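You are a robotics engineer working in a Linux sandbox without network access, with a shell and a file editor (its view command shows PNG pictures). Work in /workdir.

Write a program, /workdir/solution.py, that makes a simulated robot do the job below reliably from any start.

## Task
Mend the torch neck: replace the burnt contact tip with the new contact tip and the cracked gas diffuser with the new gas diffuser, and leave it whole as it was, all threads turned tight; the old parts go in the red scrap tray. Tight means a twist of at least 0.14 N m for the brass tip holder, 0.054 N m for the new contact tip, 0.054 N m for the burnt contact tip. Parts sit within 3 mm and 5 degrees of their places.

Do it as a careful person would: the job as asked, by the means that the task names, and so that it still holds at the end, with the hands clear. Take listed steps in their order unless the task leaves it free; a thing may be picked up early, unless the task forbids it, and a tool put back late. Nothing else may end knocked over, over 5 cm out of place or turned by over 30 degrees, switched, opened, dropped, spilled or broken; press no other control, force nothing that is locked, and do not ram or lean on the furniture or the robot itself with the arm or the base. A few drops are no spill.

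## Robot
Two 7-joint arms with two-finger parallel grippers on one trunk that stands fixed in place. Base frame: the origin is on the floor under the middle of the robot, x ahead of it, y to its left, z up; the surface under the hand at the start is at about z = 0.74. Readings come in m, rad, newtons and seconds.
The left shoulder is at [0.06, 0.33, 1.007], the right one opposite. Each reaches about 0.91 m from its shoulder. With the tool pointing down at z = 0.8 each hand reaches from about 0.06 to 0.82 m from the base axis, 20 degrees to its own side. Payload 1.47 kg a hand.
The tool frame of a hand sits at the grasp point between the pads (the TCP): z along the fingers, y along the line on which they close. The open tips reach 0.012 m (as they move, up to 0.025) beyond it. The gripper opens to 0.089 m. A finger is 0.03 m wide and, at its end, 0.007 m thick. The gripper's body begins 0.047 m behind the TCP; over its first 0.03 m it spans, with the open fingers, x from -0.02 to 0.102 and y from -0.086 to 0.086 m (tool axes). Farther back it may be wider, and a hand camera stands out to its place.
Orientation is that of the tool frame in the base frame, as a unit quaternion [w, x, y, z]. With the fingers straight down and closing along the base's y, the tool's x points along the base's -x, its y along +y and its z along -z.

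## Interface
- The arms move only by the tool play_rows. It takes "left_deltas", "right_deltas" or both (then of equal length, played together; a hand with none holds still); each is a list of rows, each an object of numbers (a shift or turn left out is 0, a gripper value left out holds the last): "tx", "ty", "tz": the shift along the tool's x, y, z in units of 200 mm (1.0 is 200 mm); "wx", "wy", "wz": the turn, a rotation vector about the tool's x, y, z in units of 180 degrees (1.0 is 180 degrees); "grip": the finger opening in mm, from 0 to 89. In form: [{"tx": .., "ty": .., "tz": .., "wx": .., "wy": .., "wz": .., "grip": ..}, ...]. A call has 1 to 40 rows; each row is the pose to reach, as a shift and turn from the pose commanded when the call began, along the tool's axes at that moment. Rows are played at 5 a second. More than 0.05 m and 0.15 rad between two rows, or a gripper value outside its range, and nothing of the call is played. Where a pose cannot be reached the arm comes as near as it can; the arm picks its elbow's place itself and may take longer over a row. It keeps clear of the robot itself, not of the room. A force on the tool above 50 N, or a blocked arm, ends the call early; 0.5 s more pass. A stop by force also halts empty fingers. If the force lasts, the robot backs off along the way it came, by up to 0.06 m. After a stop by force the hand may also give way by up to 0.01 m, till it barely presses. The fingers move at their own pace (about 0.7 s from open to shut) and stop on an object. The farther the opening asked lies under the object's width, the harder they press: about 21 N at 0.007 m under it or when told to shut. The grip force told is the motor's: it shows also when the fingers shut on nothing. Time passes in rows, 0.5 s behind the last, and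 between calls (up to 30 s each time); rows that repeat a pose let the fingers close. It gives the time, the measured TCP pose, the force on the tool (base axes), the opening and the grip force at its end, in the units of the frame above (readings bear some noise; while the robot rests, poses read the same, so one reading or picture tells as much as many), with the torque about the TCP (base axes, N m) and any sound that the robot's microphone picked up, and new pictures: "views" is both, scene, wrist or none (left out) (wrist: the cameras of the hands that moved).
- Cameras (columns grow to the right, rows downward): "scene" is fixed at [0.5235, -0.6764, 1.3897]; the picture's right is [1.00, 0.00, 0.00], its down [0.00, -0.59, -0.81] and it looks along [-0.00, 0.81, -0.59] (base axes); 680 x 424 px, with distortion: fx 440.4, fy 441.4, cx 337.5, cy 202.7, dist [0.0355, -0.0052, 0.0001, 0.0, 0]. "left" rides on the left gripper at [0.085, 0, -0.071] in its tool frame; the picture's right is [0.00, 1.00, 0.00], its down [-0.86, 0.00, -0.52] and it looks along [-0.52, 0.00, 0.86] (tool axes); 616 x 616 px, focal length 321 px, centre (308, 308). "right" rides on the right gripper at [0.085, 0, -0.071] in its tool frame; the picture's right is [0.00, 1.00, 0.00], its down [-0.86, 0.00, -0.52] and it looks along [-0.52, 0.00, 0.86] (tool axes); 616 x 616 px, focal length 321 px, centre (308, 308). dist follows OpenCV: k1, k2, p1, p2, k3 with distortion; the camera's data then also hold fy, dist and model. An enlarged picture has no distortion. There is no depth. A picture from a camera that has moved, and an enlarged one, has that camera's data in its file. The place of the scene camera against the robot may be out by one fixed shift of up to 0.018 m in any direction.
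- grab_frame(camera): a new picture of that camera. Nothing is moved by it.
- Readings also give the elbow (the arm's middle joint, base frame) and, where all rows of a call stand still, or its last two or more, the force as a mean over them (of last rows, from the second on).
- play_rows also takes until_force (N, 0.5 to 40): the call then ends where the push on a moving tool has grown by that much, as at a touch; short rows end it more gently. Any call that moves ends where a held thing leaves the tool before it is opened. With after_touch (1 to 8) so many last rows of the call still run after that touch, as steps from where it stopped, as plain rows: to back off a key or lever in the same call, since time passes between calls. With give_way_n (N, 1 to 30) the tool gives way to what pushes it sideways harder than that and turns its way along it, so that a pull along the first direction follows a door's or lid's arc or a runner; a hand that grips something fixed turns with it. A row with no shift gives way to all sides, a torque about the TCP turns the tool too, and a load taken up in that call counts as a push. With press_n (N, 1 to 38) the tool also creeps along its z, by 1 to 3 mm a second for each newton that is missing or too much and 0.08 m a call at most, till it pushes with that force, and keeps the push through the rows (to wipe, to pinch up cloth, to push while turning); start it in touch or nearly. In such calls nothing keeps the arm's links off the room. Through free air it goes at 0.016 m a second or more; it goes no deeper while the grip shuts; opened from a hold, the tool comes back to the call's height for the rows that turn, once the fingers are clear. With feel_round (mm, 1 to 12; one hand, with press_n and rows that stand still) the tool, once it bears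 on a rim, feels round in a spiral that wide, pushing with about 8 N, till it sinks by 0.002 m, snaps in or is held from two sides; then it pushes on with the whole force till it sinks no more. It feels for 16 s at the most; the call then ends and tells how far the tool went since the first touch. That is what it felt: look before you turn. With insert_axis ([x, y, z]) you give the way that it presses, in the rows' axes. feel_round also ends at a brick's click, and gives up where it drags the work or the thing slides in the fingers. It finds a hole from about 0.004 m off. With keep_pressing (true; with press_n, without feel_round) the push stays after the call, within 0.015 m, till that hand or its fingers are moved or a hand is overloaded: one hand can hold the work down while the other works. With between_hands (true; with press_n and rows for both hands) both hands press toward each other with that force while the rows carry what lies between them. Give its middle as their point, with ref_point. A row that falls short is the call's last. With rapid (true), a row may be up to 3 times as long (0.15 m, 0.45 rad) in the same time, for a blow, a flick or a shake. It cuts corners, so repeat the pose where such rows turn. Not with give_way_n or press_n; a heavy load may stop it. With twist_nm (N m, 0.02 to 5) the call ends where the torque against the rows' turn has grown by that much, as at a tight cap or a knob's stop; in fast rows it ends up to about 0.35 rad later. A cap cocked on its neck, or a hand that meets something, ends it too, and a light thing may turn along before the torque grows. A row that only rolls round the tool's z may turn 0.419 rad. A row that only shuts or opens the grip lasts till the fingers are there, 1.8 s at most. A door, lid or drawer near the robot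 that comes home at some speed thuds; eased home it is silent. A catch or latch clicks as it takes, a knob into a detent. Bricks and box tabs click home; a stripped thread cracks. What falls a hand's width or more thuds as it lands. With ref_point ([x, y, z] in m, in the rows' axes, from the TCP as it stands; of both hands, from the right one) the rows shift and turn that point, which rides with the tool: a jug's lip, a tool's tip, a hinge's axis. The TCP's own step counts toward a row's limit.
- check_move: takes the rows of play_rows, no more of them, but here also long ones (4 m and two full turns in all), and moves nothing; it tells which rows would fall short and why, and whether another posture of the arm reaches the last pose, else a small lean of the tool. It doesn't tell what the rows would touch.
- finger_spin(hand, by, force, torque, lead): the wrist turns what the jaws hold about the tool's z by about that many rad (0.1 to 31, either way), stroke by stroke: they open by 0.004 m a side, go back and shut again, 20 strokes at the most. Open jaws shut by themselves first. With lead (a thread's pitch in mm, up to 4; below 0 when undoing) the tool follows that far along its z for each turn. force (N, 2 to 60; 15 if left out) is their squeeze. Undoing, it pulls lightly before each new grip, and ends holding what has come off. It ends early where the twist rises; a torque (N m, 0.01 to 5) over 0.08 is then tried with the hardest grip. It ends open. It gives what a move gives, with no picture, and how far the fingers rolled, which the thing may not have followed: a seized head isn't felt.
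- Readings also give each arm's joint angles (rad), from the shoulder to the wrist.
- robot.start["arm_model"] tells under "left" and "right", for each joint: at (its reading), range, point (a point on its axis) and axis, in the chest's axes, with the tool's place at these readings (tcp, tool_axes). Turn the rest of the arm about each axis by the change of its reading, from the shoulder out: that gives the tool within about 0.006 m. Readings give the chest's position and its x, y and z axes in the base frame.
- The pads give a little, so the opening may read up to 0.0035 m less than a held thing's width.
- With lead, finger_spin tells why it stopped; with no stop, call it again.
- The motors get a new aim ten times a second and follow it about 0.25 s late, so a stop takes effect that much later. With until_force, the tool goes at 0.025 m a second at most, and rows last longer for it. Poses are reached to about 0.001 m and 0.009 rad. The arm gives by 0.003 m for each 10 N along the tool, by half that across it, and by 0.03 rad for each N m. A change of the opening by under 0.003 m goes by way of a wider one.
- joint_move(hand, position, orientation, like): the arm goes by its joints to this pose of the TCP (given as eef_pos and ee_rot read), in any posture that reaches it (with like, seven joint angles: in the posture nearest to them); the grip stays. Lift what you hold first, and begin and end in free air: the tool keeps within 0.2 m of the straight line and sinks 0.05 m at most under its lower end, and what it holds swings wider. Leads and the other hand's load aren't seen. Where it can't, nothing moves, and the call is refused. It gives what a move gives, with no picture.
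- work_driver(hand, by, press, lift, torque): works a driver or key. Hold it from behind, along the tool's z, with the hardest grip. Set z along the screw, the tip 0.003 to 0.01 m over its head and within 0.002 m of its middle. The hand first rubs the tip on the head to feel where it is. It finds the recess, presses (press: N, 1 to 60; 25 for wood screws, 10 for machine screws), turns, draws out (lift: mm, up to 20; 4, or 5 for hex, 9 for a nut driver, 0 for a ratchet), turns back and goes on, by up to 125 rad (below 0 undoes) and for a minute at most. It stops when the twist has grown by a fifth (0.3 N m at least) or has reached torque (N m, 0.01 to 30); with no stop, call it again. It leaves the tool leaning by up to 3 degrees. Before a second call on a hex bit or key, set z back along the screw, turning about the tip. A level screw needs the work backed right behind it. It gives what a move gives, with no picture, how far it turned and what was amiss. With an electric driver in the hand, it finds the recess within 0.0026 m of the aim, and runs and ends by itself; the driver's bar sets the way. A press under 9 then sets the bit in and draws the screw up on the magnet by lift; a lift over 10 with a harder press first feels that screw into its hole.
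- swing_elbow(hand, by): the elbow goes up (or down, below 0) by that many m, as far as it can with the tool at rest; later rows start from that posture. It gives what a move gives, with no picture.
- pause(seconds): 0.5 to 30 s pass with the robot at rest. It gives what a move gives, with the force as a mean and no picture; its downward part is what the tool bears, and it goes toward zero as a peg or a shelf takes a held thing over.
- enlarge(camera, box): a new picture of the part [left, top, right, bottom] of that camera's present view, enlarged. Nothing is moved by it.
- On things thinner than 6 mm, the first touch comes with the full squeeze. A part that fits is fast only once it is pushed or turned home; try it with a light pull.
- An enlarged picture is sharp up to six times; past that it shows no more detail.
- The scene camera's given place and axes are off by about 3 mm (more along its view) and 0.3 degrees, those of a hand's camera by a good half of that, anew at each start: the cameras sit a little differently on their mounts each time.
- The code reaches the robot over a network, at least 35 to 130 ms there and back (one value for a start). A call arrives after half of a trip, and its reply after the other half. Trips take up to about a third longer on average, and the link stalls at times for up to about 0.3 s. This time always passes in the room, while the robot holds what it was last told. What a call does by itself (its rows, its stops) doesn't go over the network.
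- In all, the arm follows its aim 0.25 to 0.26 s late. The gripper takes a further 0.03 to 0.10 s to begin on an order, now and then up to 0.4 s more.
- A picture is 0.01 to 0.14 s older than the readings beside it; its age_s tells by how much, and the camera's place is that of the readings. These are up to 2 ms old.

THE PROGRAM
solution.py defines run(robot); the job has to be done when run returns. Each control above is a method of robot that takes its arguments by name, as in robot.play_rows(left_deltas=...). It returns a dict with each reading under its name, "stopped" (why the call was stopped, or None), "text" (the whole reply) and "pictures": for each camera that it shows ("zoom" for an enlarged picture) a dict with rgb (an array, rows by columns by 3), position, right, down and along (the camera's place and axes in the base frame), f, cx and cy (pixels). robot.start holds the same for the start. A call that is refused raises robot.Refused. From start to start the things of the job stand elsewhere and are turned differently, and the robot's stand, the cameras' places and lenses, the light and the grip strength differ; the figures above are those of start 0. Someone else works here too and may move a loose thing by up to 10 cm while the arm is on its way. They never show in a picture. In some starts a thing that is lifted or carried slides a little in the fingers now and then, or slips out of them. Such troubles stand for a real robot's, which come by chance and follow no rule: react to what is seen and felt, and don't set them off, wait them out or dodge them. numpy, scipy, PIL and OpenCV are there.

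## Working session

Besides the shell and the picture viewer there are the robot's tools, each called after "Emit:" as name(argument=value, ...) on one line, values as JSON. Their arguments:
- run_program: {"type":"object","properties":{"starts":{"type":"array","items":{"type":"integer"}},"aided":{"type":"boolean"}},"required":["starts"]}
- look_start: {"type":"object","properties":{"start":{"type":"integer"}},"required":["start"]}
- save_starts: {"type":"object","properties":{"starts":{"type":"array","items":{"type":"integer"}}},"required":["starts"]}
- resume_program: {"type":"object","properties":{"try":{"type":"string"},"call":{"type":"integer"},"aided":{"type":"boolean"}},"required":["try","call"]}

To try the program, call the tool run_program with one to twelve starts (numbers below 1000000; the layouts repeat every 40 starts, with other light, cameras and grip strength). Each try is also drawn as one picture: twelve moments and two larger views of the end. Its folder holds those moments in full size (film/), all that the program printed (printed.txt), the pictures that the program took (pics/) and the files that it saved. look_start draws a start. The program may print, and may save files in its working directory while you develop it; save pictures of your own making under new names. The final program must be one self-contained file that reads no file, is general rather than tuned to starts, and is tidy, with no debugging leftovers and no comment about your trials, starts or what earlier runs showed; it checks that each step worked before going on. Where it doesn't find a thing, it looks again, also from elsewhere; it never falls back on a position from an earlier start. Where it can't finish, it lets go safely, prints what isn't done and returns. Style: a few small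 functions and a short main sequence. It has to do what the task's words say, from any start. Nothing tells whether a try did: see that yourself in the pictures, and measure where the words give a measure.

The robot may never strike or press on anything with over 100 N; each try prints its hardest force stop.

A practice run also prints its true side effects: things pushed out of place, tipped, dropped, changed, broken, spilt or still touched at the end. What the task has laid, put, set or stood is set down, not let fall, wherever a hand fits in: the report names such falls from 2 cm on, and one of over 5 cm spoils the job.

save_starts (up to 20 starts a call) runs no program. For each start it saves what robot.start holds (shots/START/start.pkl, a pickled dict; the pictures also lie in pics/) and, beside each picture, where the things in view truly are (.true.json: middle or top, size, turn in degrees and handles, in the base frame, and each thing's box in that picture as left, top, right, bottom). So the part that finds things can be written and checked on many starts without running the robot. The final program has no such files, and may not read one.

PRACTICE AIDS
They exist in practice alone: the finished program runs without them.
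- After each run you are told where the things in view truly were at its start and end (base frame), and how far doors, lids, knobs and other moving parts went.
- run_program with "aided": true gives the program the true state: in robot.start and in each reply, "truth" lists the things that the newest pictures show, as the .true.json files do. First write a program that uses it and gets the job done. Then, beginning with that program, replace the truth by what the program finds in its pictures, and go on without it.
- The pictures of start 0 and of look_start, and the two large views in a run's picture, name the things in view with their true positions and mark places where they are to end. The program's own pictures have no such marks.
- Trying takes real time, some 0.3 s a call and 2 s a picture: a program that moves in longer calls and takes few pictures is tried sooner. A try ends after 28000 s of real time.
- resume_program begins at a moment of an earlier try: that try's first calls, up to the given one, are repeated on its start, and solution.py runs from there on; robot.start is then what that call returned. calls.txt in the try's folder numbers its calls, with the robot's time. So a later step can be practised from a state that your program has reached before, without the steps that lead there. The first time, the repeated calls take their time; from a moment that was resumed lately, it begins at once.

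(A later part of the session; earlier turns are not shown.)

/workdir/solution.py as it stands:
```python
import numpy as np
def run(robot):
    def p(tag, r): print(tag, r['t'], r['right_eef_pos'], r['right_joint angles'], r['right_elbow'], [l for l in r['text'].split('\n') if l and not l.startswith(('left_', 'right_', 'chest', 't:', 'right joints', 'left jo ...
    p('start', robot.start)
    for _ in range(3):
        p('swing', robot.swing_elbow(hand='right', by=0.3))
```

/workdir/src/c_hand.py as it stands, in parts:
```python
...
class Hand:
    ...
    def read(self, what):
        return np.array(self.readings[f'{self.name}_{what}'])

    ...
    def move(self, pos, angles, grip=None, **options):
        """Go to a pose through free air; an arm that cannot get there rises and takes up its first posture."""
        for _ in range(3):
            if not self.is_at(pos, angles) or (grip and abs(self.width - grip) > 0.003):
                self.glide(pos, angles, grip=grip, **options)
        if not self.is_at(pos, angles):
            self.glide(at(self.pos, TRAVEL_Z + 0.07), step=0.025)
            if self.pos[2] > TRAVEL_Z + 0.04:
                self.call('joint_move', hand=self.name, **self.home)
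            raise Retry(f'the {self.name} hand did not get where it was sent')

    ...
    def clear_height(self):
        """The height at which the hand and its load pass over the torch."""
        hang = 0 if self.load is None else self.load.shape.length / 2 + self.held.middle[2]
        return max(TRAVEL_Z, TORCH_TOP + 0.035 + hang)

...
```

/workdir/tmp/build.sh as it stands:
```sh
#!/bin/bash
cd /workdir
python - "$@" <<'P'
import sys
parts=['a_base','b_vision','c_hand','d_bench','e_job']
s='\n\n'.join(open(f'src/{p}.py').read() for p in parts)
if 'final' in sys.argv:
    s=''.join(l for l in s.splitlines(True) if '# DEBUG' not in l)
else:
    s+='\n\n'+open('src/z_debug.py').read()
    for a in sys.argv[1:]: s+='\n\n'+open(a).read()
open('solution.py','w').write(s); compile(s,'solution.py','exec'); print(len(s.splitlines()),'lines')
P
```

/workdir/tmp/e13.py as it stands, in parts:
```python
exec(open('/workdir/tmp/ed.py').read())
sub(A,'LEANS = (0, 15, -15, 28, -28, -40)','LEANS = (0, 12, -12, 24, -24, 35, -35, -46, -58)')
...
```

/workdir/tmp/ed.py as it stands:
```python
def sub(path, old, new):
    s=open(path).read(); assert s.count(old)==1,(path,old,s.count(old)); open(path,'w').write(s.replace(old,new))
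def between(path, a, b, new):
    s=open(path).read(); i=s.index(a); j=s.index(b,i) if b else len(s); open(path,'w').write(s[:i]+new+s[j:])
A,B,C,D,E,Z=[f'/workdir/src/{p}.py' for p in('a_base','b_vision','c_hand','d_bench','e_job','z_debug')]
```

Emit:
resume_program(try="028_start22", call=710, aided=true)

```text
start 22: the program ran to its end; ended at 1051 s after 3 calls; force stops 0; side effects: none; picture: runs/029_start22/film.png
truly, at the start (base frame, m): new gas diffuser middle [0.562, 0.266, 0.749], turned -6.0 degrees; new contact tip middle [0.544, 0.019, 0.756], turned 70.0 degrees; copper nozzle middle [0.645, 0.05, 0.879], turned -90.0 degrees; burnt contact tip middle [0.645, 0.05, 0.904], turned -90.0 degrees; neck scrap tray top [0.639, -0.108, 0.744], turned -113.0 degrees
truly, at the end (base frame, m): brown insulator middle [0.645, 0.05, 0.86], turned -90.0 degrees; new gas diffuser middle [0.645, 0.05, 0.883], turned -36.0 degrees; brass tip holder middle [0.645, 0.05, 0.879], turned -104.0 degrees; new contact tip middle [0.448, 0.13, 0.746], turned -136.0 degrees; copper nozzle middle [0.39, 0.019, 0.753], turned -107.0 degrees; burnt contact tip middle [0.612, -0.052, 0.746], turned -105.0 degrees; cracked gas diffuser middle [0.791, 0.055, 0.75], turned 93.0 degrees; neck scrap tray top [0.632, -0.124, 0.744], turned -101.0 degrees; red scrap tray middle [0.632, -0.124, 0.752], turned -101.0 degrees; leaflet middle [0.91, 0.05, 0.873], turned -91.0 degrees
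start 1048.5 [0.4922, 0.0787, 0.9976] [3.061, -1.002, -1.588, 1.328, -1.004, 1.681, -1.045] [0.3102, -0.2997, 1.1625] ['right hand out of reach, approached as far as the arm can: row 9 (row 9: joint 1 at its end (1 is at the shoulder); short by 0.003 m and 0.087 rad)']
swing 1049.4 [0.4917, 0.0788, 0.9976] [3.061, -0.983, -1.613, 1.332, -0.979, 1.665, -1.054] [0.3082, -0.2968, 1.1666] ['right hand out of reach, approached as far as the arm can: row 1']
swing 1050.3 [0.4915, 0.0788, 0.9975] [3.061, -0.983, -1.611, 1.332, -0.979, 1.665, -1.054] [0.3097, -0.2986, 1.169] ['right hand out of reach, approached as far as the arm can: row 1']
swing 1051.1 [0.4915, 0.0788, 0.9976] [3.061, -0.983, -1.611, 1.332, -0.979, 1.665, -1.054] [0.3097, -0.2986, 1.169] ['right hand out of reach, approached as far as the arm can: row 1']
```

```bash
cd /workdir; tmp/build.sh final; mkdir -p bak/v4 && cp src/*.py bak/v4/; ls runs | tail -3; grep -n "see#.*\(cracked\|burnt\)" runs/028_start22/log.txt | tail -4 | cut -c1-200; grep -l "joint_" runs/0*/log.txt | head -20; grep -h " joint_ " runs/0*/log.txt | cut -c1-330 | head
```

```text
1191 lines
028_start8
028_start9
029_start22
278:[ 451.7]    see#239 inspect burnt contact tip r s=0.62 same=True tool [-1.5 -1.4 27.1] ax [-0.953 -0.001 -0.304] exp [-1.9 -0.  27.1] TRUE [ 0.5  0.4 25.3] tilt 76
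291:[ 466.1]    see#250 examine burnt contact tip r s=0.60 [ 0.6564 -0.107   0.7524] ax [-0.79 -0.45  0.41] TRUE [0.656, -0.109, 0.75] tilt 90
296:[ 466.1]    see#253 examine cracked gas diffuser r s=0.10 [ 0.6381 -0.1239  0.754 ] ax [ 0.64  0.76 -0.  ] TRUE [0.638, -0.152, 0.754] tilt 90
297:[ 466.1]    see#254 examine cracked gas diffuser r s=0.73 [ 0.6378 -0.1502  0.7539] ax [0.52 0.86 0.  ] TRUE [0.638, -0.152, 0.754] tilt 90
runs/028_start22/log.txt
[1075.9]       .750 r joint_ 0 {'position': [0.3773, -0.1052, 1.1792], 'orientation': [0.0, 0.0, 1.0, 0.0], 'like': [0.833, -0.237, -0.176, 1.672, -0.042, 1.703, -2.485]} p[ 0.3773 -0.105   1.1795] a[ 0.1 -0.1] w11.8/28.1 F[-0.4  0.  -0.5] Tz-0.02 j[ 0.8 -0.2 -0.2  1.7 -0.   1.7 -2.5] 
```

```bash
cd /workdir; python - <<'P'
exec(open('/workdir/tmp/ed.py').read())
sub(C,"""            if self.pos[2] > TRAVEL_Z + 0.04:
""","""            if self.pos[2] > self.clear_height() - 0.005:
""")
P
tmp/build.sh
```

```text
1261 lines
```

Emit:
run_program(starts=[120,121,122,123,124,125,126,127,128,129,130,131])

```text
start 120: the program ran to its end; ended at 591 s after 270 calls; force stops 0; side effects: none; picture: runs/030_start120/film.png
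truly, at the start (base frame, m): new gas diffuser middle [0.503, 0.086, 0.749], turned 62.0 degrees; new contact tip middle [0.532, 0.311, 0.756], turned -14.0 degrees; copper nozzle middle [0.595, 0.0, 0.879], turned -90.0 degrees; burnt contact tip middle [0.595, 0.0, 0.904], turned -90.0 degrees; neck scrap tray top [0.532, -0.197, 0.744], turned -63.0 degrees; red scrap tray middle [0.532, -0.197, 0.752], turned -63.0 degrees
truly, at the end (base frame, m): brown insulator middle [0.595, 0.0, 0.86], turned -90.0 degrees; new gas diffuser middle [0.595, 0.0, 0.883], turned 107.0 degrees; brass tip holder middle [0.595, 0.0, 0.879], turned -104.0 degrees; new contact tip middle [0.595, 0.0, 0.904], turned -61.0 degrees; copper nozzle middle [0.595, -0.001, 0.879], turned -91.0 degrees; burnt contact tip middle [0.52, -0.176, 0.76], turned -165.0 degrees; cracked gas diffuser middle [0.542, -0.218, 0.753], turned -136.0 degrees; neck scrap tray top [0.532, -0.197, 0.744], turned -63.0 degrees; red scrap tray middle [0.532, -0.197, 0.752], turned -63.0 degrees
t 590.5 calls 270
576 RETRY fit_nozzle: the nozzle is not home

start 121: the program ran to its end; ended at 610 s after 291 calls; force stops 0; side effects: none; picture: runs/030_start121/film.png
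truly, at the start (base frame, m): new gas diffuser middle [0.478, 0.24, 0.749], turned 164.0 degrees; new contact tip middle [0.464, 0.094, 0.756], turned 133.0 degrees; copper nozzle middle [0.545, 0.05, 0.879], turned -90.0 degrees; burnt contact tip middle [0.545, 0.05, 0.904], turned -90.0 degrees; neck scrap tray top [0.564, -0.133, 0.744], turned -122.0 degrees
truly, at the end (base frame, m): brown insulator middle [0.545, 0.05, 0.86], turned -90.0 degrees; new gas diffuser middle [0.545, 0.05, 0.883], turned 104.0 degrees; brass tip holder middle [0.545, 0.05, 0.879], turned -102.0 degrees; new contact tip middle [0.545, 0.05, 0.904], turned 143.0 degrees; copper nozzle middle [0.545, 0.05, 0.879], turned -91.0 degrees; burnt contact tip middle [0.577, -0.113, 0.76], turned 154.0 degrees; cracked gas diffuser middle [0.552, -0.153, 0.753], turned 159.0 degrees; neck scrap tray top [0.564, -0.133, 0.744], turned -121.0 degrees
t 609.8 calls 291
334 RETRY fit_diffuser: the new gas diffuser is no longer where it was

start 122: the program ran to its end; ended at 595 s after 282 calls; force stops 0; side effects: none; picture: runs/030_start122/film.png
truly, at the start (base frame, m): new gas diffuser middle [0.587, 0.014, 0.749], turned 79.0 degrees; new contact tip middle [0.554, -0.024, 0.756], turned -84.0 degrees; copper nozzle middle [0.545, -0.1, 0.879], turned -90.0 degrees; burnt contact tip middle [0.545, -0.1, 0.904], turned -90.0 degrees; neck scrap tray top [0.511, -0.304, 0.744], turned -55.0 degrees
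truly, at the end (base frame, m): new gas diffuser middle [0.545, -0.1, 0.883], turned 150.0 degrees; new contact tip middle [0.545, -0.1, 0.904], turned -43.0 degrees; copper nozzle middle [0.545, -0.1, 0.879], turned -97.0 degrees; burnt contact tip middle [0.498, -0.287, 0.76], turned -149.0 degrees; cracked gas diffuser middle [0.525, -0.321, 0.753], turned -132.0 degrees; neck scrap tray top [0.511, -0.304, 0.744], turned -55.0 degrees; red scrap tray middle [0.511, -0.304, 0.752], turned -55.0 degrees
t 594.5 calls 282

start 123: the program ran to its end; ended at 603 s after 275 calls; force stops 0; side effects: none; picture: runs/030_start123/film.png
truly, at the start (base frame, m): new gas diffuser middle [0.426, 0.224, 0.749], turned -69.0 degrees; new contact tip middle [0.471, -0.247, 0.756], turned 130.0 degrees; copper nozzle middle [0.545, -0.05, 0.879], turned -90.0 degrees; burnt contact tip middle [0.545, -0.05, 0.904], turned -90.0 degrees; neck scrap tray top [0.551, -0.256, 0.744], turned -86.0 degrees; red scrap tray middle [0.551, -0.256, 0.752], turned -86.0 degrees
truly, at the end (base frame, m): new gas diffuser middle [0.545, -0.05, 0.883], turned -122.0 degrees; new contact tip middle [0.545, -0.05, 0.904], turned -66.0 degrees; copper nozzle middle [0.545, -0.05, 0.879], turned -97.0 degrees; burnt contact tip middle [0.55, -0.234, 0.76], turned -163.0 degrees; cracked gas diffuser middle [0.553, -0.279, 0.753], turned -165.0 degrees; neck scrap tray top [0.551, -0.256, 0.744], turned -86.0 degrees; red scrap tray middle [0.551, -0.256, 0.752], turned -86.0 degrees
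t 602.5 calls 275
352 SLID s=0.59 new gas diffuser by [-0.1 -0.4 -0. ] -0.1 deg

start 124: the program ran to its end; ended at 557 s after 252 calls; force stops 0; side effects: none; picture: runs/030_start124/film.png
truly, at the start (base frame, m): new gas diffuser middle [0.496, 0.042, 0.749], turned 128.0 degrees; new contact tip middle [0.512, -0.158, 0.756], turned 90.0 degrees; copper nozzle middle [0.595, -0.1, 0.879], turned -90.0 degrees; burnt contact tip middle [0.595, -0.1, 0.904], turned -90.0 degrees; neck scrap tray top [0.595, -0.306, 0.744], turned -88.0 degrees; red scrap tray middle [0.595, -0.306, 0.752], turned -88.0 degrees
truly, at the end (base frame, m): new gas diffuser middle [0.595, -0.1, 0.883], turned 136.0 degrees; new contact tip middle [0.595, -0.1, 0.904], turned 87.0 degrees; copper nozzle middle [0.595, -0.1, 0.879], turned -90.0 degrees; burnt contact tip middle [0.593, -0.284, 0.76], turned -156.0 degrees; cracked gas diffuser middle [0.597, -0.326, 0.753], turned -148.0 degrees; neck scrap tray top [0.595, -0.306, 0.744], turned -88.0 degrees; red scrap tray middle [0.595, -0.306, 0.752], turned -88.0 degrees
t 556.6 calls 252

start 125: the program ran to its end; ended at 613 s after 277 calls; force stops 0; side effects: none; picture: runs/030_start125/film.png
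truly, at the start (base frame, m): new gas diffuser middle [0.454, -0.087, 0.749], turned 94.0 degrees; new contact tip middle [0.603, 0.241, 0.756], turned 54.0 degrees; copper nozzle middle [0.595, 0.0, 0.879], turned -90.0 degrees; burnt contact tip middle [0.595, 0.0, 0.904], turned -90.0 degrees; neck scrap tray top [0.617, -0.186, 0.744], turned -95.0 degrees; red scrap tray middle [0.617, -0.186, 0.752], turned -95.0 degrees
truly, at the end (base frame, m): new contact tip middle [0.595, 0.0, 0.904], turned 1.0 degrees; copper nozzle middle [0.595, 0.0, 0.879], turned -90.0 degrees; burnt contact tip middle [0.619, -0.16, 0.76], turned 166.0 degrees; cracked gas diffuser middle [0.616, -0.208, 0.753], turned -168.0 degrees; neck scrap tray top [0.617, -0.185, 0.744], turned -95.0 degrees
t 612.5 calls 277

start 126: the program ran to its end; ended at 717 s after 369 calls; force stops 0; side effects: none; picture: runs/030_start126/film.png
truly, at the start (base frame, m): new gas diffuser middle [0.63, 0.051, 0.749], turned 58.0 degrees; new contact tip middle [0.637, -0.161, 0.756], turned -51.0 degrees; copper nozzle middle [0.545, -0.05, 0.879], turned -90.0 degrees; burnt contact tip middle [0.545, -0.05, 0.904], turned -90.0 degrees; neck scrap tray top [0.449, -0.23, 0.744], turned -125.0 degrees; red scrap tray middle [0.449, -0.23, 0.752], turned -125.0 degrees
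truly, at the end (base frame, m): brown insulator middle [0.545, -0.05, 0.86], turned -90.0 degrees; new gas diffuser middle [0.545, -0.05, 0.883], turned -11.0 degrees; brass tip holder middle [0.545, -0.05, 0.879], turned -104.0 degrees; new contact tip middle [0.545, -0.05, 0.904], turned -40.0 degrees; copper nozzle middle [0.546, -0.05, 0.879], turned -91.0 degrees; burnt contact tip middle [0.463, -0.21, 0.76], turned 137.0 degrees; cracked gas diffuser middle [0.437, -0.248, 0.753], turned 161.0 degrees; neck scrap tray top [0.45, -0.23, 0.744], turned -125.0 degrees; red scrap tray middle [0.45, -0.23, 0.752], turned -125.0 degrees
t 717.2 calls 369
108 SLID s=0.79 cracked gas diffuser by [0.3 0.7 3.8] 0.2 deg
384 RETRY fit_tip: the new contact tip slipped out of the fingers
454 SLID s=0.58 new contact tip by [-3.2 -1.7  1.2] -6.4 deg

start 127: the program ran to its end; ended at 592 s after 284 calls; force stops 0; side effects: none; picture: runs/030_start127/film.png
truly, at the start (base frame, m): new gas diffuser middle [0.61, 0.248, 0.749], turned -107.0 degrees; new contact tip middle [0.68, 0.283, 0.756], turned -168.0 degrees; copper nozzle middle [0.595, 0.1, 0.879], turned -90.0 degrees; neck scrap tray top [0.516, -0.033, 0.744], turned -88.0 degrees; red scrap tray middle [0.516, -0.033, 0.752], turned -88.0 degrees
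truly, at the end (base frame, m): brown insulator middle [0.595, 0.1, 0.86], turned -90.0 degrees; new gas diffuser middle [0.595, 0.1, 0.883], turned 81.0 degrees; brass tip holder middle [0.595, 0.1, 0.879], turned -104.0 degrees; new contact tip middle [0.595, 0.1, 0.904], turned -170.0 degrees; copper nozzle middle [0.595, 0.1, 0.879], turned -91.0 degrees; burnt contact tip middle [0.517, -0.008, 0.76], turned -135.0 degrees; cracked gas diffuser middle [0.519, -0.059, 0.753], turned -22.0 degrees; neck scrap tray top [0.516, -0.033, 0.744], turned -88.0 degrees
t 591.8 calls 284

start 128: the program ran to its end; ended at 559 s after 260 calls; force stops 0; side effects: none; picture: runs/030_start128/film.png
truly, at the start (base frame, m): new gas diffuser middle [0.43, 0.038, 0.749], turned -28.0 degrees; new contact tip middle [0.417, -0.137, 0.756], turned 21.0 degrees; copper nozzle middle [0.545, -0.05, 0.879], turned -90.0 degrees; burnt contact tip middle [0.545, -0.05, 0.904], turned -90.0 degrees; neck scrap tray top [0.53, -0.25, 0.744], turned -85.0 degrees; red scrap tray middle [0.53, -0.25, 0.752], turned -85.0 degrees
truly, at the end (base frame, m): brown insulator middle [0.545, -0.05, 0.86], turned -90.0 degrees; new gas diffuser middle [0.545, -0.05, 0.883], turned 32.0 degrees; brass tip holder middle [0.545, -0.05, 0.879], turned -105.0 degrees; new contact tip middle [0.545, -0.05, 0.904], turned 26.0 degrees; copper nozzle middle [0.545, -0.05, 0.879], turned -97.0 degrees; burnt contact tip middle [0.527, -0.225, 0.76], turned -178.0 degrees; cracked gas diffuser middle [0.532, -0.273, 0.753], turned -168.0 degrees; neck scrap tray top [0.53, -0.25, 0.744], turned -85.0 degrees; red scrap tray middle [0.53, -0.25, 0.752],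 turned -85.0 degrees
t 559.1 calls 260

start 129: the program ran to its end; ended at 611 s after 273 calls; force stops 0; side effects: none; picture: runs/030_start129/film.png
truly, at the start (base frame, m): new gas diffuser middle [0.552, 0.084, 0.749], turned -128.0 degrees; new contact tip middle [0.649, -0.074, 0.756], turned -47.0 degrees; copper nozzle middle [0.645, 0.05, 0.879], turned -90.0 degrees; burnt contact tip middle [0.645, 0.05, 0.904], turned -90.0 degrees; neck scrap tray top [0.551, -0.094, 0.744], turned -19.0 degrees
truly, at the end (base frame, m): brown insulator middle [0.645, 0.05, 0.86], turned -90.0 degrees; new gas diffuser middle [0.645, 0.05, 0.883], turned 53.0 degrees; brass tip holder middle [0.645, 0.05, 0.879], turned -106.0 degrees; new contact tip middle [0.645, 0.05, 0.904], turned -82.0 degrees; copper nozzle middle [0.645, 0.05, 0.879], turned -91.0 degrees; burnt contact tip middle [0.532, -0.086, 0.76], turned -141.0 degrees; cracked gas diffuser middle [0.572, -0.102, 0.753], turned -121.0 degrees; neck scrap tray top [0.551, -0.094, 0.744], turned -19.0 degrees
t 610.9 calls 273

start 130: the program ran to its end; ended at 590 s after 263 calls; force stops 0; side effects: none; picture: runs/030_start130/film.png
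truly, at the start (base frame, m): new gas diffuser middle [0.421, 0.26, 0.749], turned -25.0 degrees; new contact tip middle [0.531, -0.088, 0.756], turned 178.0 degrees; copper nozzle middle [0.545, 0.05, 0.879], turned -90.0 degrees; burnt contact tip middle [0.545, 0.05, 0.904], turned -90.0 degrees; neck scrap tray top [0.444, -0.081, 0.744], turned -90.0 degrees; red scrap tray middle [0.444, -0.081, 0.752], turned -90.0 degrees
truly, at the end (base frame, m): new contact tip middle [0.545, 0.05, 0.904], turned 179.0 degrees; copper nozzle middle [0.546, 0.05, 0.879], turned -94.0 degrees; burnt contact tip middle [0.443, -0.057, 0.76], turned -178.0 degrees; cracked gas diffuser middle [0.444, -0.102, 0.753], turned -174.0 degrees; neck scrap tray top [0.444, -0.081, 0.744], turned -90.0 degrees
t 589.5 calls 263
333 RETRY fit_diffuser: the new gas diffuser is no longer where it was

start 131: the program ran to its end; ended at 600 s after 271 calls; force stops 0; side effects: none; picture: runs/030_start131/film.png
truly, at the start (base frame, m): new gas diffuser middle [0.56, 0.143, 0.749], turned -101.0 degrees; new contact tip middle [0.461, -0.121, 0.756], turned -143.0 degrees; copper nozzle middle [0.545, -0.1, 0.879], turned -90.0 degrees; burnt contact tip middle [0.545, -0.1, 0.904], turned -90.0 degrees; neck scrap tray top [0.486, -0.286, 0.744], turned -125.0 degrees; red scrap tray middle [0.486, -0.286, 0.752], turned -125.0 degrees
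truly, at the end (base frame, m): new contact tip middle [0.545, -0.1, 0.904], turned -136.0 degrees; copper nozzle middle [0.545, -0.1, 0.879], turned -89.0 degrees; burnt contact tip middle [0.5, -0.265, 0.76], turned 136.0 degrees; cracked gas diffuser middle [0.473, -0.303, 0.753], turned 166.0 degrees; neck scrap tray top [0.486, -0.286, 0.744], turned -125.0 degrees; red scrap tray middle [0.486, -0.286, 0.752], turned -125.0 degrees
t 600.1 calls 271
```

View /workdir/runs/030_start120/film.png

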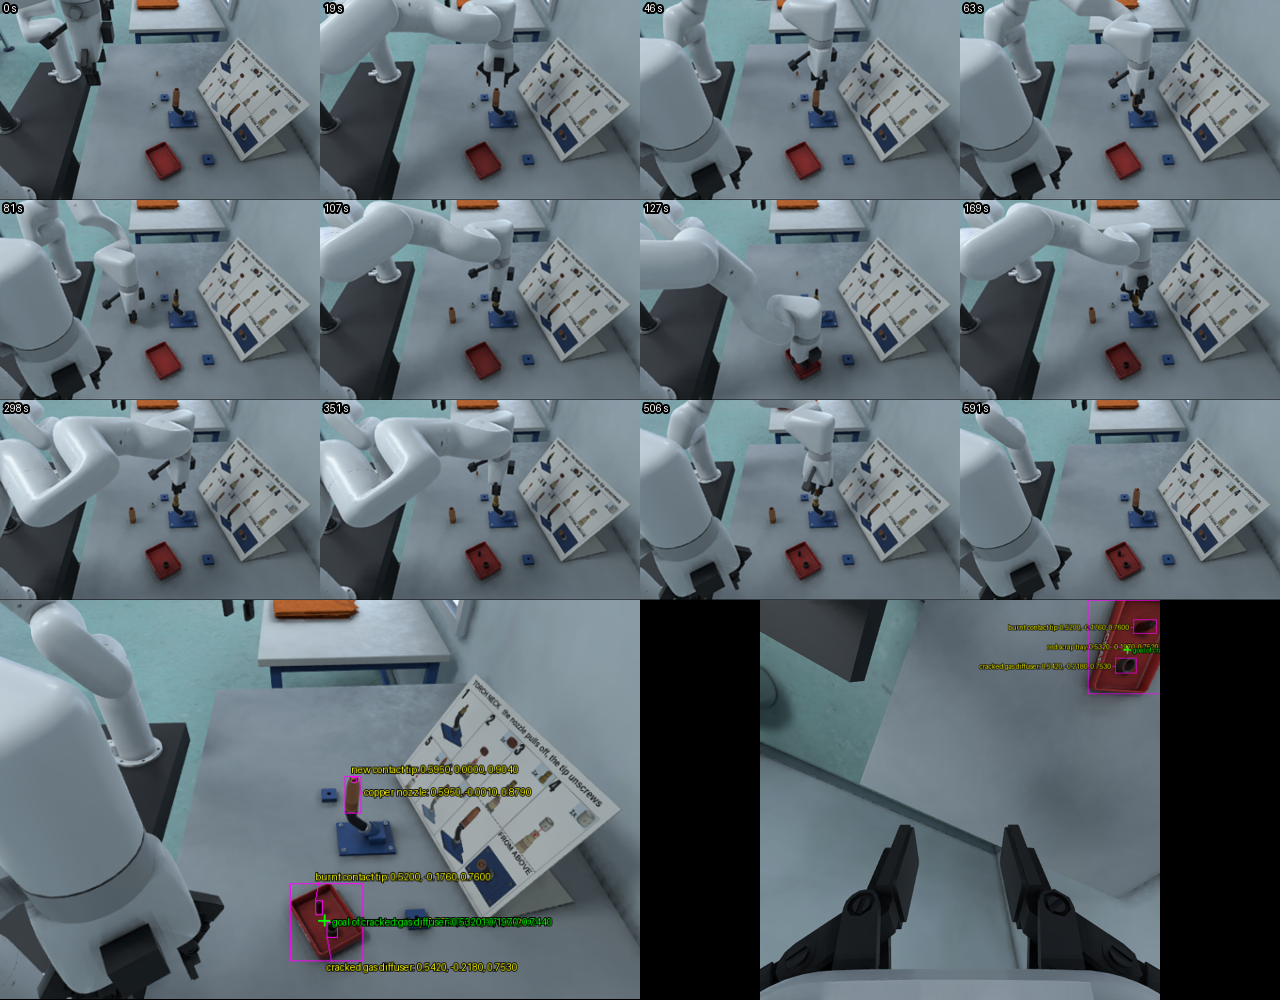

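```bash
cd /workdir; awk '/== putting the nozzle/{f=1} f' runs/030_start120/log.txt | cut -c1-250 | tail -52
```

```text
[ 529.4]       .229 l play_r 1  p[ 0.4146 -0.002   0.851 ] a[15.4  0.4] w40.8/0.0 F[ 0.1 -0.5  0.2] Tz0.02 j[ 0.2  0.2  0.6  2.1 -0.2  0.8 -2. ] 
[ 532.3]       .230 l play_r 12 {'until_force': 3} p[ 0.4152 -0.0018  0.7939] a[15.3  0.4] w40.8/0.0 F[-1.2 -0.1 -0.1] Tz0.01 j[ 0.2  0.4  0.5  2.2 -0.3  0.7 -1.9] 
[ 533.3]       .231 l play_r 1  p[ 0.4155 -0.001   0.7914] a[14.8 -0.2] w40.8/0.1 F[ 0.4 -0.1  0.4] Tz-0.01 j[ 0.2  0.4  0.5  2.2 -0.3  0.7 -1.9] 
[ 534.2]       .232 l play_r 1 {'grip': 0} p[ 0.4153 -0.0008  0.7913] a[14.8 -0.2] w26.7/23.8 F[-0.4  1.3  1. ] Tz0.01 j[ 0.2  0.4  0.5  2.2 -0.3  0.7 -1.9] 
[ 535.6]       .233 l play_r 4  p[ 0.415  -0.0018  0.8213] a[14.8 -0.2] w26.7/23.8 F[-0.4  0.  -0.7] Tz-0.02 j[ 0.2  0.3  0.6  2.2 -0.2  0.7 -2. ] 
[ 537.8]       .234 l play_r 8  p[ 0.4149 -0.0003  1.0054] a[14.9 -0.3] w26.7/23.6 F[ 1.1  0.2 -1.2] Tz0.01 j[ 0.1  0.   0.6  1.9 -0.   1.2 -2.1] 
[ 538.9]       .235 l pause 0  p[ 0.4148 -0.0005  1.0055] a[14.8 -0.2] w26.7/24.3 F[-0.2  0.1 -1. ] Tz0.01 j[ 0.1  0.   0.6  1.9 -0.   1.2 -2.1] 
[ 538.9]    see#236 inspect nozzle l s=0.82 same=True tool [ 0.3 -1.6 10.6] ax [ 0.004 -0.    -1.   ] exp [ 0.1 -0.  10.7]
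[ 540.6]       .237 l play_r 5  p[ 0.5965 -0.0012  1.0068] a[13.4 -0.3] w26.7/23.9 F[-0.4 -0.5 -1.2] Tz0.01 j[ 0.2  0.6  0.5  1.1 -0.3  1.5 -2.2] 
[ 541.7]       .238 l pause 0  p[ 0.5967 -0.0007  1.0057] a[13.4  0.1] w26.7/24.2 F[ 0.   0.1 -0.9] Tz0.04 j[ 0.2  0.6  0.5  1.1 -0.3  1.5 -2.2] 
[ 541.7]    see#239 inspect nozzle l s=0.82 same=True tool [ 0.2 -1.2 10.8] ax [ 0.006 -0.001 -1.   ] exp [ 0.1 -0.  10.7]
[ 543.8]       .240 l play_r 6 {'until_force': 4} p[ 0.5952 -0.001   0.9767] a[13.4  0.2] w26.7/24.1 F[ 0.1  0.1 -0.4] Tz-0.01 j[ 0.2  0.6  0.5  1.2 -0.3  1.4 -2.2] 
[ 544.8]       .241 l pause 0  p[ 0.5953 -0.0012  0.9766] a[13.4  0.1] w26.7/24.0 F[ 0.1  0.3 -0.8] Tz-0.02 j[ 0.2  0.6  0.5  1.2 -0.3  1.4 -2.2] 
[ 545.6]       .242 l play_r 1  p[ 0.5962 -0.0011  0.9772] a[13.4  0.1] w26.7/23.8 F[ 0.1 -0.1 -1.2] Tz0.07 j[ 0.2  0.6  0.5  1.2 -0.3  1.4 -2.2] 
[ 546.7]       .243 l pause 0  p[ 0.5962 -0.0011  0.9774] a[13.4  0.1] w26.7/24.0 F[ 0.2 -1.1 -1.5] Tz-0.03 j[ 0.2  0.6  0.5  1.2 -0.3  1.4 -2.2] 
[ 547.5]       .244 l play_r 1  p[ 0.5951 -0.0009  0.977 ] a[13.4  0.1] w26.7/23.8 F[ 0.3  0.9 -0.9] Tz-0.01 j[ 0.2  0.6  0.5  1.2 -0.3  1.4 -2.2] 
[ 548.5]       .245 l pause 0  p[ 0.5951 -0.0009  0.9768] a[13.4  0.1] w26.7/24.5 F[ 0.4  0.  -1.1] Tz0.01 j[ 0.2  0.6  0.5  1.2 -0.3  1.4 -2.2] 
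[ 553.5]       .246 l play_r 22 {'until_force': 3} p[ 0.5957 -0.0006  0.9439] a[13.4  0.1] w26.7/24.0 F[-0.4 -0.3 -1. ] Tz0.03 j[ 0.2  0.6  0.5  1.3 -0.3  1.3 -2.2] 
[ 558.5]       .247 l play_r 22 {'until_force': 3} p[ 0.595  -0.0005  0.9112] a[13.4  0.1] w26.7/23.7 F[-0.6  0.  -2.1] Tz0.0 j[ 0.2  0.7  0.5  1.4 -0.3  1.2 -2.2] 
[ 560.6]       .248 l play_r 15 {'until_force': 3} p[ 0.5953 -0.0002  0.9042] a[13.4  0.1] w26.7/23.9 F[ 0.2 -0.5 -1. ] Tz0.0 j[ 0.2  0.7  0.5  1.4 -0.3  1.2 -2.2] !! ["stopped in row 7 (left hand): the force on the tool changed by as much as was ask
[ 561.8]       .249 l pause 0  p[ 0.5954 -0.0002  0.9047] a[13.4  0.1] w26.7/23.8 F[ 0.5  0.1 -1.9] Tz0.03 j[ 0.2  0.7  0.5  1.4 -0.3  1.2 -2.2] 
[ 561.8]    insert nozzle: in by [ 0.1071 -0.5031 66.4032] force [ 0.5  0.1 -1.9]
[ 562.8]       .250 l play_r 1 {'grip': 38.7} p[ 0.5955 -0.0011  0.9048] a[13.4  0.1] w38.3/0.0 F[0.3 0.4 0.1] Tz0.02 j[ 0.2  0.7  0.5  1.4 -0.3  1.2 -2.2] 
[ 564.6]       .251 l play_r 5  p[ 0.5949 -0.0017  0.9652] a[13.4  0.1] w38.3/0.2 F[0.2 0.4 0.3] Tz0.01 j[ 0.2  0.6  0.5  1.3 -0.3  1.3 -2.2] 
[ 565.8]       .252 l play_r 1 {'grip': 12.0} p[ 0.5949 -0.0016  0.9652] a[13.4  0.1] w12.3/0.0 F[ 0.6 -0.5  0.3] Tz0.02 j[ 0.2  0.6  0.5  1.3 -0.3  1.3 -2.2] 
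[ 566.8]       .253 l pause 0  p[ 0.5949 -0.0016  0.9652] a[13.4  0.1] w12.3/0.1 F[-0.2  0.4 -0.4] Tz-0.01 j[ 0.2  0.6  0.5  1.3 -0.3  1.3 -2.2] 
[ 567.6]       .254 l play_r 1  p[ 0.5951 -0.0007  0.9654] a[13.4  0.1] w12.3/0.1 F[ 0.1  0.7 -0.2] Tz0.0 j[ 0.2  0.6  0.5  1.3 -0.3  1.3 -2.2] 
[ 568.7]       .255 l pause 0  p[ 0.5951 -0.0008  0.9652] a[13.4  0.1] w12.3/0.1 F[0.2 1.  0.2] Tz-0.04 j[ 0.2  0.6  0.5  1.3 -0.3  1.3 -2.2] 
[ 572.7]       .256 l play_r 17 {'until_force': 30} p[ 0.597  -0.0006  0.9485] a[13.6  0.7] w13.4/2.4 F[-4.6  5.4 21.2] Tz0.02 j[ 0.2  0.6  0.5  1.3 -0.3  1.3 -2.2] 
[ 572.7]    pushed to 3.5 force [-4.6  5.4 21.2]
[ 573.9]       .257 l play_r 2  p[ 0.5957 -0.0007  0.9496] a[13.3  0.1] w12.5/0.0 F[ 0.2 -0.3  0.4] Tz-0.03 j[ 0.2  0.6  0.5  1.3 -0.3  1.3 -2.2] 
[ 575.1]       .258 l play_r 1 {'grip': 50.0} p[ 0.595  -0.0007  0.9648] a[13.3  0. ] w50.4/0.0 F[ 0.   0.1 -0.3] Tz0.01 j[ 0.2  0.6  0.5  1.3 -0.3  1.3 -2.2] 
[ 576.2]       .259 l pause 0  p[ 0.5951 -0.0007  0.9648] a[13.3  0. ] w50.4/0.0 F[ 0.2 -0.3  0.4] Tz0.02 j[ 0.2  0.6  0.5  1.3 -0.3  1.3 -2.2] 
[ 576.2]    see#260 on torch nozzle l s=0.75 [ 0.5961 -0.002   0.8833] ax [ 0.01 -0.03  1.  ]
[ 576.2]    colour nozzle 0.63 0.42 0.31
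[ 576.2]    height nozzle 4.2 True
[ 576.2] RETRY fit_nozzle: the nozzle is not home
[ 576.2]    see#261 on torch nozzle l s=0.76 [ 0.5961 -0.002   0.8833] ax [ 0.01 -0.03  1.  ]
[ 576.2]    colour nozzle 0.66 0.44 0.32
[ 576.2]    height nozzle 4.2 True
[ 577.8]       .262 l play_r 1 {'grip': 12.0} p[ 0.595  -0.0007  0.9648] a[13.3  0. ] w12.4/0.0 F[-0.7  0.6  0.4] Tz-0.02 j[ 0.2  0.6  0.5  1.3 -0.3  1.3 -2.2] 
[ 578.9]       .263 l pause 0  p[ 0.5951 -0.0007  0.9648] a[13.3  0. ] w12.4/0.0 F[-0.4 -0.3  0. ] Tz-0.01 j[ 0.2  0.6  0.5  1.3 -0.3  1.3 -2.2] 
[ 582.7]       .264 l play_r 16 {'until_force': 30} p[ 0.5965 -0.0011  0.948 ] a[13.6  0.7] w13.2/1.8 F[-2.8  3.4 19.1] Tz-0.01 j[ 0.2  0.6  0.5  1.3 -0.3  1.3 -2.2] 
[ 582.7]    pushed to 3.0 force [-2.8  3.4 19.1]
[ 583.6]       .265 l play_r 2  p[ 0.5946 -0.001   0.95  ] a[13.3  0. ] w12.6/0.0 F[-1.4  0.   0. ] Tz-0.01 j[ 0.2  0.6  0.5  1.3 -0.3  1.3 -2.2] !! ['heard: snap']
[ 584.9]       .266 l play_r 1 {'grip': 50.0} p[ 0.596  -0.0009  0.965 ] a[13.3  0. ] w50.2/0.1 F[-1.1 -0.2 -0.5] Tz0.0 j[ 0.2  0.6  0.5  1.2 -0.3  1.3 -2.2] 
[ 586.0]       .267 l pause 0  p[ 0.596  -0.0008  0.9649] a[13.3  0. ] w50.2/0.1 F[0.6 0.  0.1] Tz0.04 j[ 0.2  0.6  0.5  1.2 -0.3  1.3 -2.2] 
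[ 586.0]    see#268 on torch nozzle l s=0.76 [ 0.5959 -0.0013  0.8793] ax [ 0.01 -0.02  1.  ]
[ 586.0]    colour nozzle 0.70 0.48 0.35
[ 586.0]    height nozzle 0.2 True
[ 587.4]       .269 l play_r 2  p[ 0.5964 -0.0002  0.9995] a[13.3  0. ] w50.2/0.0 F[-0.1 -0.1 -0.3] Tz0.02 j[ 0.2  0.6  0.5  1.1 -0.3  1.4 -2.2] 
[ 590.5]       .270 l play_r 13  p[0.3607 0.431  1.0795] a[60.  -0.3] w50.2/0.0 F[-0.1  1.6 -0.3] Tz-0.03 j[-0.4 -0.5  0.1  2.2  0.   1.5 -2.5] 
```

```bash
cd /workdir; for s in 120 121 122 123 124 125 126 127 128 129 130 131; do echo "-- $s: $(grep -h 'put nozzle\|pick nozzle\|pushed to\|height nozzle\|insert nozzle' runs/030_start$s/log.txt | sed 's/^\[[ 0-9.]*\] *//; s/force.*//; s/\[ *0\.[0-9]* [^]]*\]//' | tr '\n' '|' | cut -c1-260)"; done
```

```text
-- 120: height nozzle -0.1 True|put nozzle left  [15. -0.]|pick nozzle left  [15.  0.]|insert nozzle: in by  |pushed to 3.5 |height nozzle 4.2 True|height nozzle 4.2 True|pushed to 3.0 |height nozzle 0.2 True|
-- 121: height nozzle -0.2 True|put nozzle left  [15.  0.]|pick nozzle left  [15.  0.]|insert nozzle: in by [-0.7464 -0.3825 47.4525] |pushed to -0.6 |height nozzle -0.3 True|
-- 122: height nozzle 0.5 True|put nozzle left  [0. 0.]|pick nozzle right  [-15.   0.]|insert nozzle: in by  |pushed to -0.9 |height nozzle 0.1 True|
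-- 123: height nozzle 0.0 True|put nozzle left  [0. 0.]|pick nozzle right  [-15.   0.]|insert nozzle: in by  |pushed to -1.0 |height nozzle 0.2 True|
-- 124: height nozzle 0.7 True|put nozzle right  [-15.   0.]|pick nozzle right  [-15.   0.]|insert nozzle: in by [-0.5653 -0.0995 69.5765] |pushed to -0.7 |height nozzle 0.1 True|
-- 125: height nozzle 0.1 True|put nozzle left  [15.  0.]|pick nozzle left  [15.  0.]|insert nozzle: in by [-0.2259  0.414  69.3459] |pushed to -0.9 |height nozzle 0.0 True|
-- 126: height nozzle -0.1 True|put nozzle left  [ 0. -0.]|pick nozzle left  [0. 0.]|insert nozzle: in by [-0.537  -0.7612 65.5771] |pushed to -0.4 |height nozzle 0.3 True|
-- 127: height nozzle -0.1 True|put nozzle left  [15. -0.]|pick nozzle left  [15.  0.]|insert nozzle: in by [-0.0609 -0.4377 68.5723] |pushed to -0.6 |height nozzle -0.2 True|
-- 128: height nozzle -0.1 True|put nozzle left  [0. 0.]|pick nozzle right  [-15.   0.]|insert nozzle: in by  |pushed to -1.0 |height nozzle -0.0 True|
-- 129: height nozzle 0.1 True|put nozzle left  [15.  0.]|pick nozzle left  [15.  0.]|insert nozzle: in by  |pushed to -0.8 |height nozzle 0.1 True|
-- 130: height nozzle 0.2 True|put nozzle left  [15.  0.]|pick nozzle left  [15.  0.]|insert nozzle: in by [-0.9007 -0.1377 65.7362] |pushed to -0.4 |height nozzle 0.5 True|
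-- 131: height nozzle -0.1 True|put nozzle left  [ 0. -0.]|pick nozzle left  [0. 0.]|insert nozzle: in by [-0.2515  1.05   69.4227] |pushed to -0.9 |height nozzle -0.2 True|
```

```bash
cd /workdir; grep -h "pushed to" runs/0[23]*/log.txt | sed 's/^\[[ 0-9.]*\] *//' | awk '{print $3}' | sort -n | uniq -c | tr '\n' ';'; echo; grep -c "nozzle is not home" runs/0[123]*/log.txt | grep -v ":0"; grep -h -B1 "pushed to" runs/030*/log.txt | grep play_r | sed 's/j\[[^]]*\]//' | cut -c18-260
```

```text
      2 -1.1;      4 -1.0;     12 -0.9;      3 -0.8;      8 -0.7;      5 -0.6;      3 -0.5;      7 -0.4;      2 -0.3;      1 2.7;      1 2.8;      1 2.9;      1 3.0;      1 3.5;
runs/017_start0/log.txt:6
runs/017_start1/log.txt:6
runs/022_start36/log.txt:1
runs/028_start14/log.txt:1
runs/030_start120/log.txt:1
56 l play_r 17 {'until_force': 30} p[ 0.597  -0.0006  0.9485] a[13.6  0.7] w13.4/2.4 F[-4.6  5.4 21.2] Tz0.02  
64 l play_r 16 {'until_force': 30} p[ 0.5965 -0.0011  0.948 ] a[13.6  0.7] w13.2/1.8 F[-2.8  3.4 19.1] Tz-0.01  
84 l play_r 17 {'until_force': 30} p[0.5464 0.0484 0.9444] a[15.   1.1] w12.4/1.2 F[-2.5  2.7 17.9] Tz-0.01  !! ['heard: snap']
76 r play_r 17 {'until_force': 30} p[ 0.5473 -0.1001  0.9441] a[-19.5   0.5] w12.5/1.1 F[-2.6 -2.7 17.3] Tz0.01  !! ['heard: snap']
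68 r play_r 16 {'until_force': 30} p[ 0.5462 -0.0493  0.944 ] a[-15.3   0.6] w12.7/1.1 F[-4.4 -1.6 16.9] Tz-0.01  !! ['heard: snap']
46 r play_r 16 {'until_force': 30} p[ 0.5967 -0.0988  0.9443] a[-21.4   0.3] w12.2/0.8 F[-1.9 -1.3 14.2] Tz-0.02  !! ['heard: snap']
70 l play_r 17 {'until_force': 30} p[0.5969 0.     0.9441] a[13.6  0.4] w13.0/0.9 F[-1.1  1.3 15.1] Tz0.0  !! ['heard: snap']
62 l play_r 17 {'until_force': 30} p[ 0.5462 -0.0507  0.9446] a[7.  0.3] w13.2/1.8 F[-5.7  3.6 18.5] Tz0.07  !! ['heard: snap']
78 l play_r 16 {'until_force': 30} p[0.5981 0.1001 0.9444] a[21.7  0.6] w12.7/1.3 F[-3.3  1.2 17.9] Tz0.01  !! ['heard: snap']
53 r play_r 17 {'until_force': 30} p[ 0.5461 -0.0488  0.944 ] a[-15.3   0.6] w12.7/1.3 F[-3.3 -3.3 15.3] Tz-0.05  !! ['heard: snap']
67 l play_r 17 {'until_force': 30} p[0.6469 0.0498 0.9442] a[19.5  0.6] w12.4/0.8 F[-1.9  3.  15.4] Tz0.01  !! ['heard: snap']
56 l play_r 16 {'until_force': 30} p[0.5472 0.0494 0.9446] a[14.9  0.6] w12.8/2.0 F[-3.9  2.8 18. ] Tz0.03  !! ['heard: snap']
64 l play_r 16 {'until_force': 30} p[ 0.5461 -0.0991  0.9441] a[3.6 0.6] w12.7/0.5 F[ 0.8  0.9 14.9] Tz0.01  !! ['heard: snap']
```

```bash
cd /workdir; for s in 121 130; do grep -B9 -A14 "RETRY" runs/030_start$s/log.txt | sed 's/ j\[[^]]*\]//' | cut -c1-190; echo; done; grep -n "SLID\|RETRY\|pick \|put " runs/030_start126/log.txt | cut -c1-150
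```

```text
[ 327.1]       .152 r play_r 1  p[ 0.3596 -0.4297  1.0805] a[-59.8   0.2] w23.6/0.0 F[-0.5  1.  -0.4] Tz0.02 
[ 329.1]       .153 l play_r 7 {'grip': np.float64(34.0)} p[0.4793 0.2371 0.9992] a[90.2  0. ] w34.4/0.1 F[-0.6  0.7  0.1] Tz0.04 
[ 330.1]       .154 l pause 0  p[0.4788 0.237  0.9987] a[90.  -0.2] w34.4/0.0 F[0.  0.7 0.6] Tz0.01 
[ 330.1]    see#156 examine new gas diffuser l s=0.77 [0.4775 0.2379 0.7491] ax [0. 0. 1.]
[ 330.1]    colour new gas diffuser 1.19 1.12 1.06
[ 330.1] pick new gas diffuser left [0.4775 0.2379 0.769 ] [90.  0.]
[ 332.8]       .157 l play_r 9  p[0.478  0.2393 0.7997] a[89.8  0.1] w34.4/0.0 F[1.  0.2 0. ] Tz0.01 
[ 333.8]       .158 l pause 0  p[0.478  0.2394 0.8002] a[89.8  0.1] w34.4/0.1 F[ 0.2 -0.2 -0.2] Tz0.02 
[ 333.8]    see#159 examine new gas diffuser l s=0.00 [0.4777 0.238  0.7492] ax [0. 0. 1.]
[ 333.8] RETRY fit_diffuser: the new gas diffuser is no longer where it was
[ 333.8]    see#161 examine new gas diffuser l s=0.80 [0.5449 0.2449 0.749 ] ax [0. 0. 1.]
[ 333.8]    colour new gas diffuser 0.78 0.75 0.73
[ 336.5]       .162 l play_r 8  p[0.4778 0.2386 1.    ] a[89.8  0.1] w34.4/0.0 F[-0.3 -0.1 -0.2] Tz0.0 
[ 337.4]       .163 l play_r 2 {'grip': np.float64(34.0)} p[0.5441 0.2459 0.9997] a[89.9  0.2] w34.4/0.1 F[ 1.  -0.6 -0.1] Tz0.0 
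[ 338.5]       .164 l pause 0  p[0.5436 0.2461 0.9991] a[89.9  0.1] w34.4/0.0 F[-0.4 -0.1 -0.4] Tz0.02 
[ 338.5]    see#166 examine new gas diffuser l s=0.77 [0.5447 0.2445 0.7491] ax [0. 0. 1.]
[ 338.5]    colour new gas diffuser 1.13 1.06 1.01
[ 338.5] pick new gas diffuser left [0.5447 0.2445 0.769 ] [90.  0.]
[ 341.2]       .167 l play_r 9  p[0.5447 0.2432 0.7985] a[90.2  0.2] w34.4/0.1 F[-0.2  0.5 -0.1] Tz0.0 
[ 342.2]       .168 l pause 0  p[0.5444 0.2433 0.7982] a[90.2  0.1] w34.4/0.0 F[ 0.6 -0.5 -0.1] Tz-0.03 
[ 342.2]    see#169 examine new gas diffuser l s=0.78 [0.5452 0.2451 0.7491] ax [0. 0. 1.]
[ 342.2]    colour new gas diffuser 0.76 0.73 0.70
[ 343.1]       .170 l play_r 1  p[0.5446 0.2451 0.7889] a[90.2 -0.1] w34.4/0.1 F[0.2 0.2 0.5] Tz0.01 
[ 344.5]       .171 l play_r 4 {'until_force': 3} p[0.5458 0.2448 0.772 ] a[90.2 -0.1] w34.4/0.1 F[-0.7  0.4  1. ] Tz-0.03 

[ 326.3]       .141 r play_r 10  p[ 0.3582 -0.4307  1.0799] a[-60.1   0.1] w23.8/0.1 F[0.5 0.4 0.2] Tz0.02 
[ 327.9]       .142 l play_r 5 {'grip': np.float64(34.0)} p[0.4205 0.2594 1.0008] a[59.9  0.1] w34.2/0.0 F[1.  0.4 0.5] Tz-0.03 
[ 329.0]       .143 l pause 0  p[0.4203 0.2593 1.0006] a[59.9  0. ] w34.2/0.1 F[-0.6 -0.3  0.4] Tz-0.02 
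[ 329.0]    see#145 examine new gas diffuser l s=0.80 [0.4218 0.2589 0.7491] ax [0. 0. 1.]
[ 329.0]    colour new gas diffuser 1.34 1.28 1.22
[ 329.0] pick new gas diffuser left [0.4218 0.2589 0.769 ] [60.  0.]
[ 331.9]       .146 l play_r 9  p[0.4218 0.2593 0.7979] a[59.9  0. ] w34.2/0.2 F[0.  0.3 0.7] Tz0.0 
[ 333.0]       .147 l pause 0  p[0.422  0.2596 0.7978] a[59.9  0.2] w34.2/0.1 F[0.1 0.7 0. ] Tz-0.02 
[ 333.0]    see#148 examine new gas diffuser l s=0.00 [0.422  0.2588 0.7492] ax [0. 0. 1.]
[ 333.0] RETRY fit_diffuser: the new gas diffuser is no longer where it was
[ 333.0]    see#150 examine new gas diffuser l s=0.77 [0.5139 0.2206 0.7493] ax [0. 0. 1.]
[ 333.0]    colour new gas diffuser 1.31 1.26 1.20
[ 336.2]       .151 l play_r 9  p[0.422  0.261  1.0006] a[59.9  0.1] w34.2/0.0 F[ 0.5  0.1 -0.1] Tz0.02 
[ 337.8]       .152 l play_r 5 {'grip': np.float64(34.0)} p[0.5149 0.2201 0.9995] a[90.   0.1] w34.2/0.1 F[ 1.2  0.1 -1.1] Tz0.02 
[ 338.9]       .153 l pause 0  p[0.5146 0.2202 0.9994] a[89.9 -0. ] w34.2/0.2 F[-0.6  0.  -0.2] Tz-0.02 
[ 338.9]    see#155 examine new gas diffuser l s=0.78 [0.5142 0.221  0.7491] ax [0. 0. 1.]
[ 338.9]    colour new gas diffuser 1.31 1.26 1.19
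[ 338.9] pick new gas diffuser left [0.5142 0.221  0.769 ] [90.  0.]
[ 341.7]       .156 l play_r 9  p[0.5145 0.2209 0.7981] a[90.4 -0.2] w34.2/0.1 F[0.4 0.2 0.5] Tz-0.02 
[ 342.8]       .157 l pause 0  p[0.5143 0.2208 0.7982] a[90.4 -0.2] w34.2/0.0 F[ 0.  -0.2  0.1] Tz0.01 
[ 342.8]    see#158 examine new gas diffuser l s=0.78 [0.5135 0.2207 0.7492] ax [0. 0. 1.]
[ 342.8]    colour new gas diffuser 0.83 0.82 0.81
[ 343.9]       .159 l play_r 1  p[0.5139 0.2206 0.7886] a[89.9  0.2] w34.2/0.1 F[0.  0.1 0.2] Tz-0.01 
[ 345.3]       .160 l play_r 4 {'until_force': 3} p[0.5141 0.2207 0.7728] a[89.9  0.2] w34.2/0.0 F[ 0.1  0.  -0.6] Tz0.01 

57:[  60.1] put nozzle left [ 0.4064 -0.0109  0.7915] [ 0. -0.]
98:[ 107.8] SLID s=0.79 cracked gas diffuser by [0.3 0.7 3.8] 0.2 deg
104:[ 112.6] put cracked gas diffuser right [ 0.4364 -0.2478  0.7759] [-120.    0.]
155:[ 300.7] put burnt contact tip right [ 0.4631 -0.2104  0.7802] [-120.    0.]
182:[ 322.7] pick new gas diffuser left [0.6303 0.05   0.769 ] [75.  0.]
225:[ 370.8] pick new contact tip right [ 0.6369 -0.1619  0.776 ] [-60.   0.]
237:[ 384.4] RETRY fit_tip: the new contact tip slipped out of the fingers
246:[ 391.6] pick new contact tip right [ 0.6561 -0.1558  0.7664] [-166.    0.]
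262:[ 408.5] put new contact tip right [0.3685 0.1099 0.7663] [-165.   -0.]
280:[ 436.3] pick new contact tip left [0.3812 0.1109 0.7674] [ 15. -58.]
295:[ 453.6] SLID s=0.58 new contact tip by [-3.2 -1.7  1.2] -6.4 deg
297:[ 453.6] put new contact tip left [0.3555 0.1118 0.772 ] [ 15. -50.]
311:[ 472.2] pick new contact tip left [0.3592 0.1113 0.7674] [ 13. -58.]
328:[ 491.6] put new contact tip left [0.3248 0.1035 0.7715] [15. 32.]
342:[ 507.7] pick new contact tip left [0.3456 0.1076 0.776 ] [15.  0.]
385:[ 655.4] pick nozzle left [ 0.4054 -0.0122  0.791 ] [0. 0.]
```

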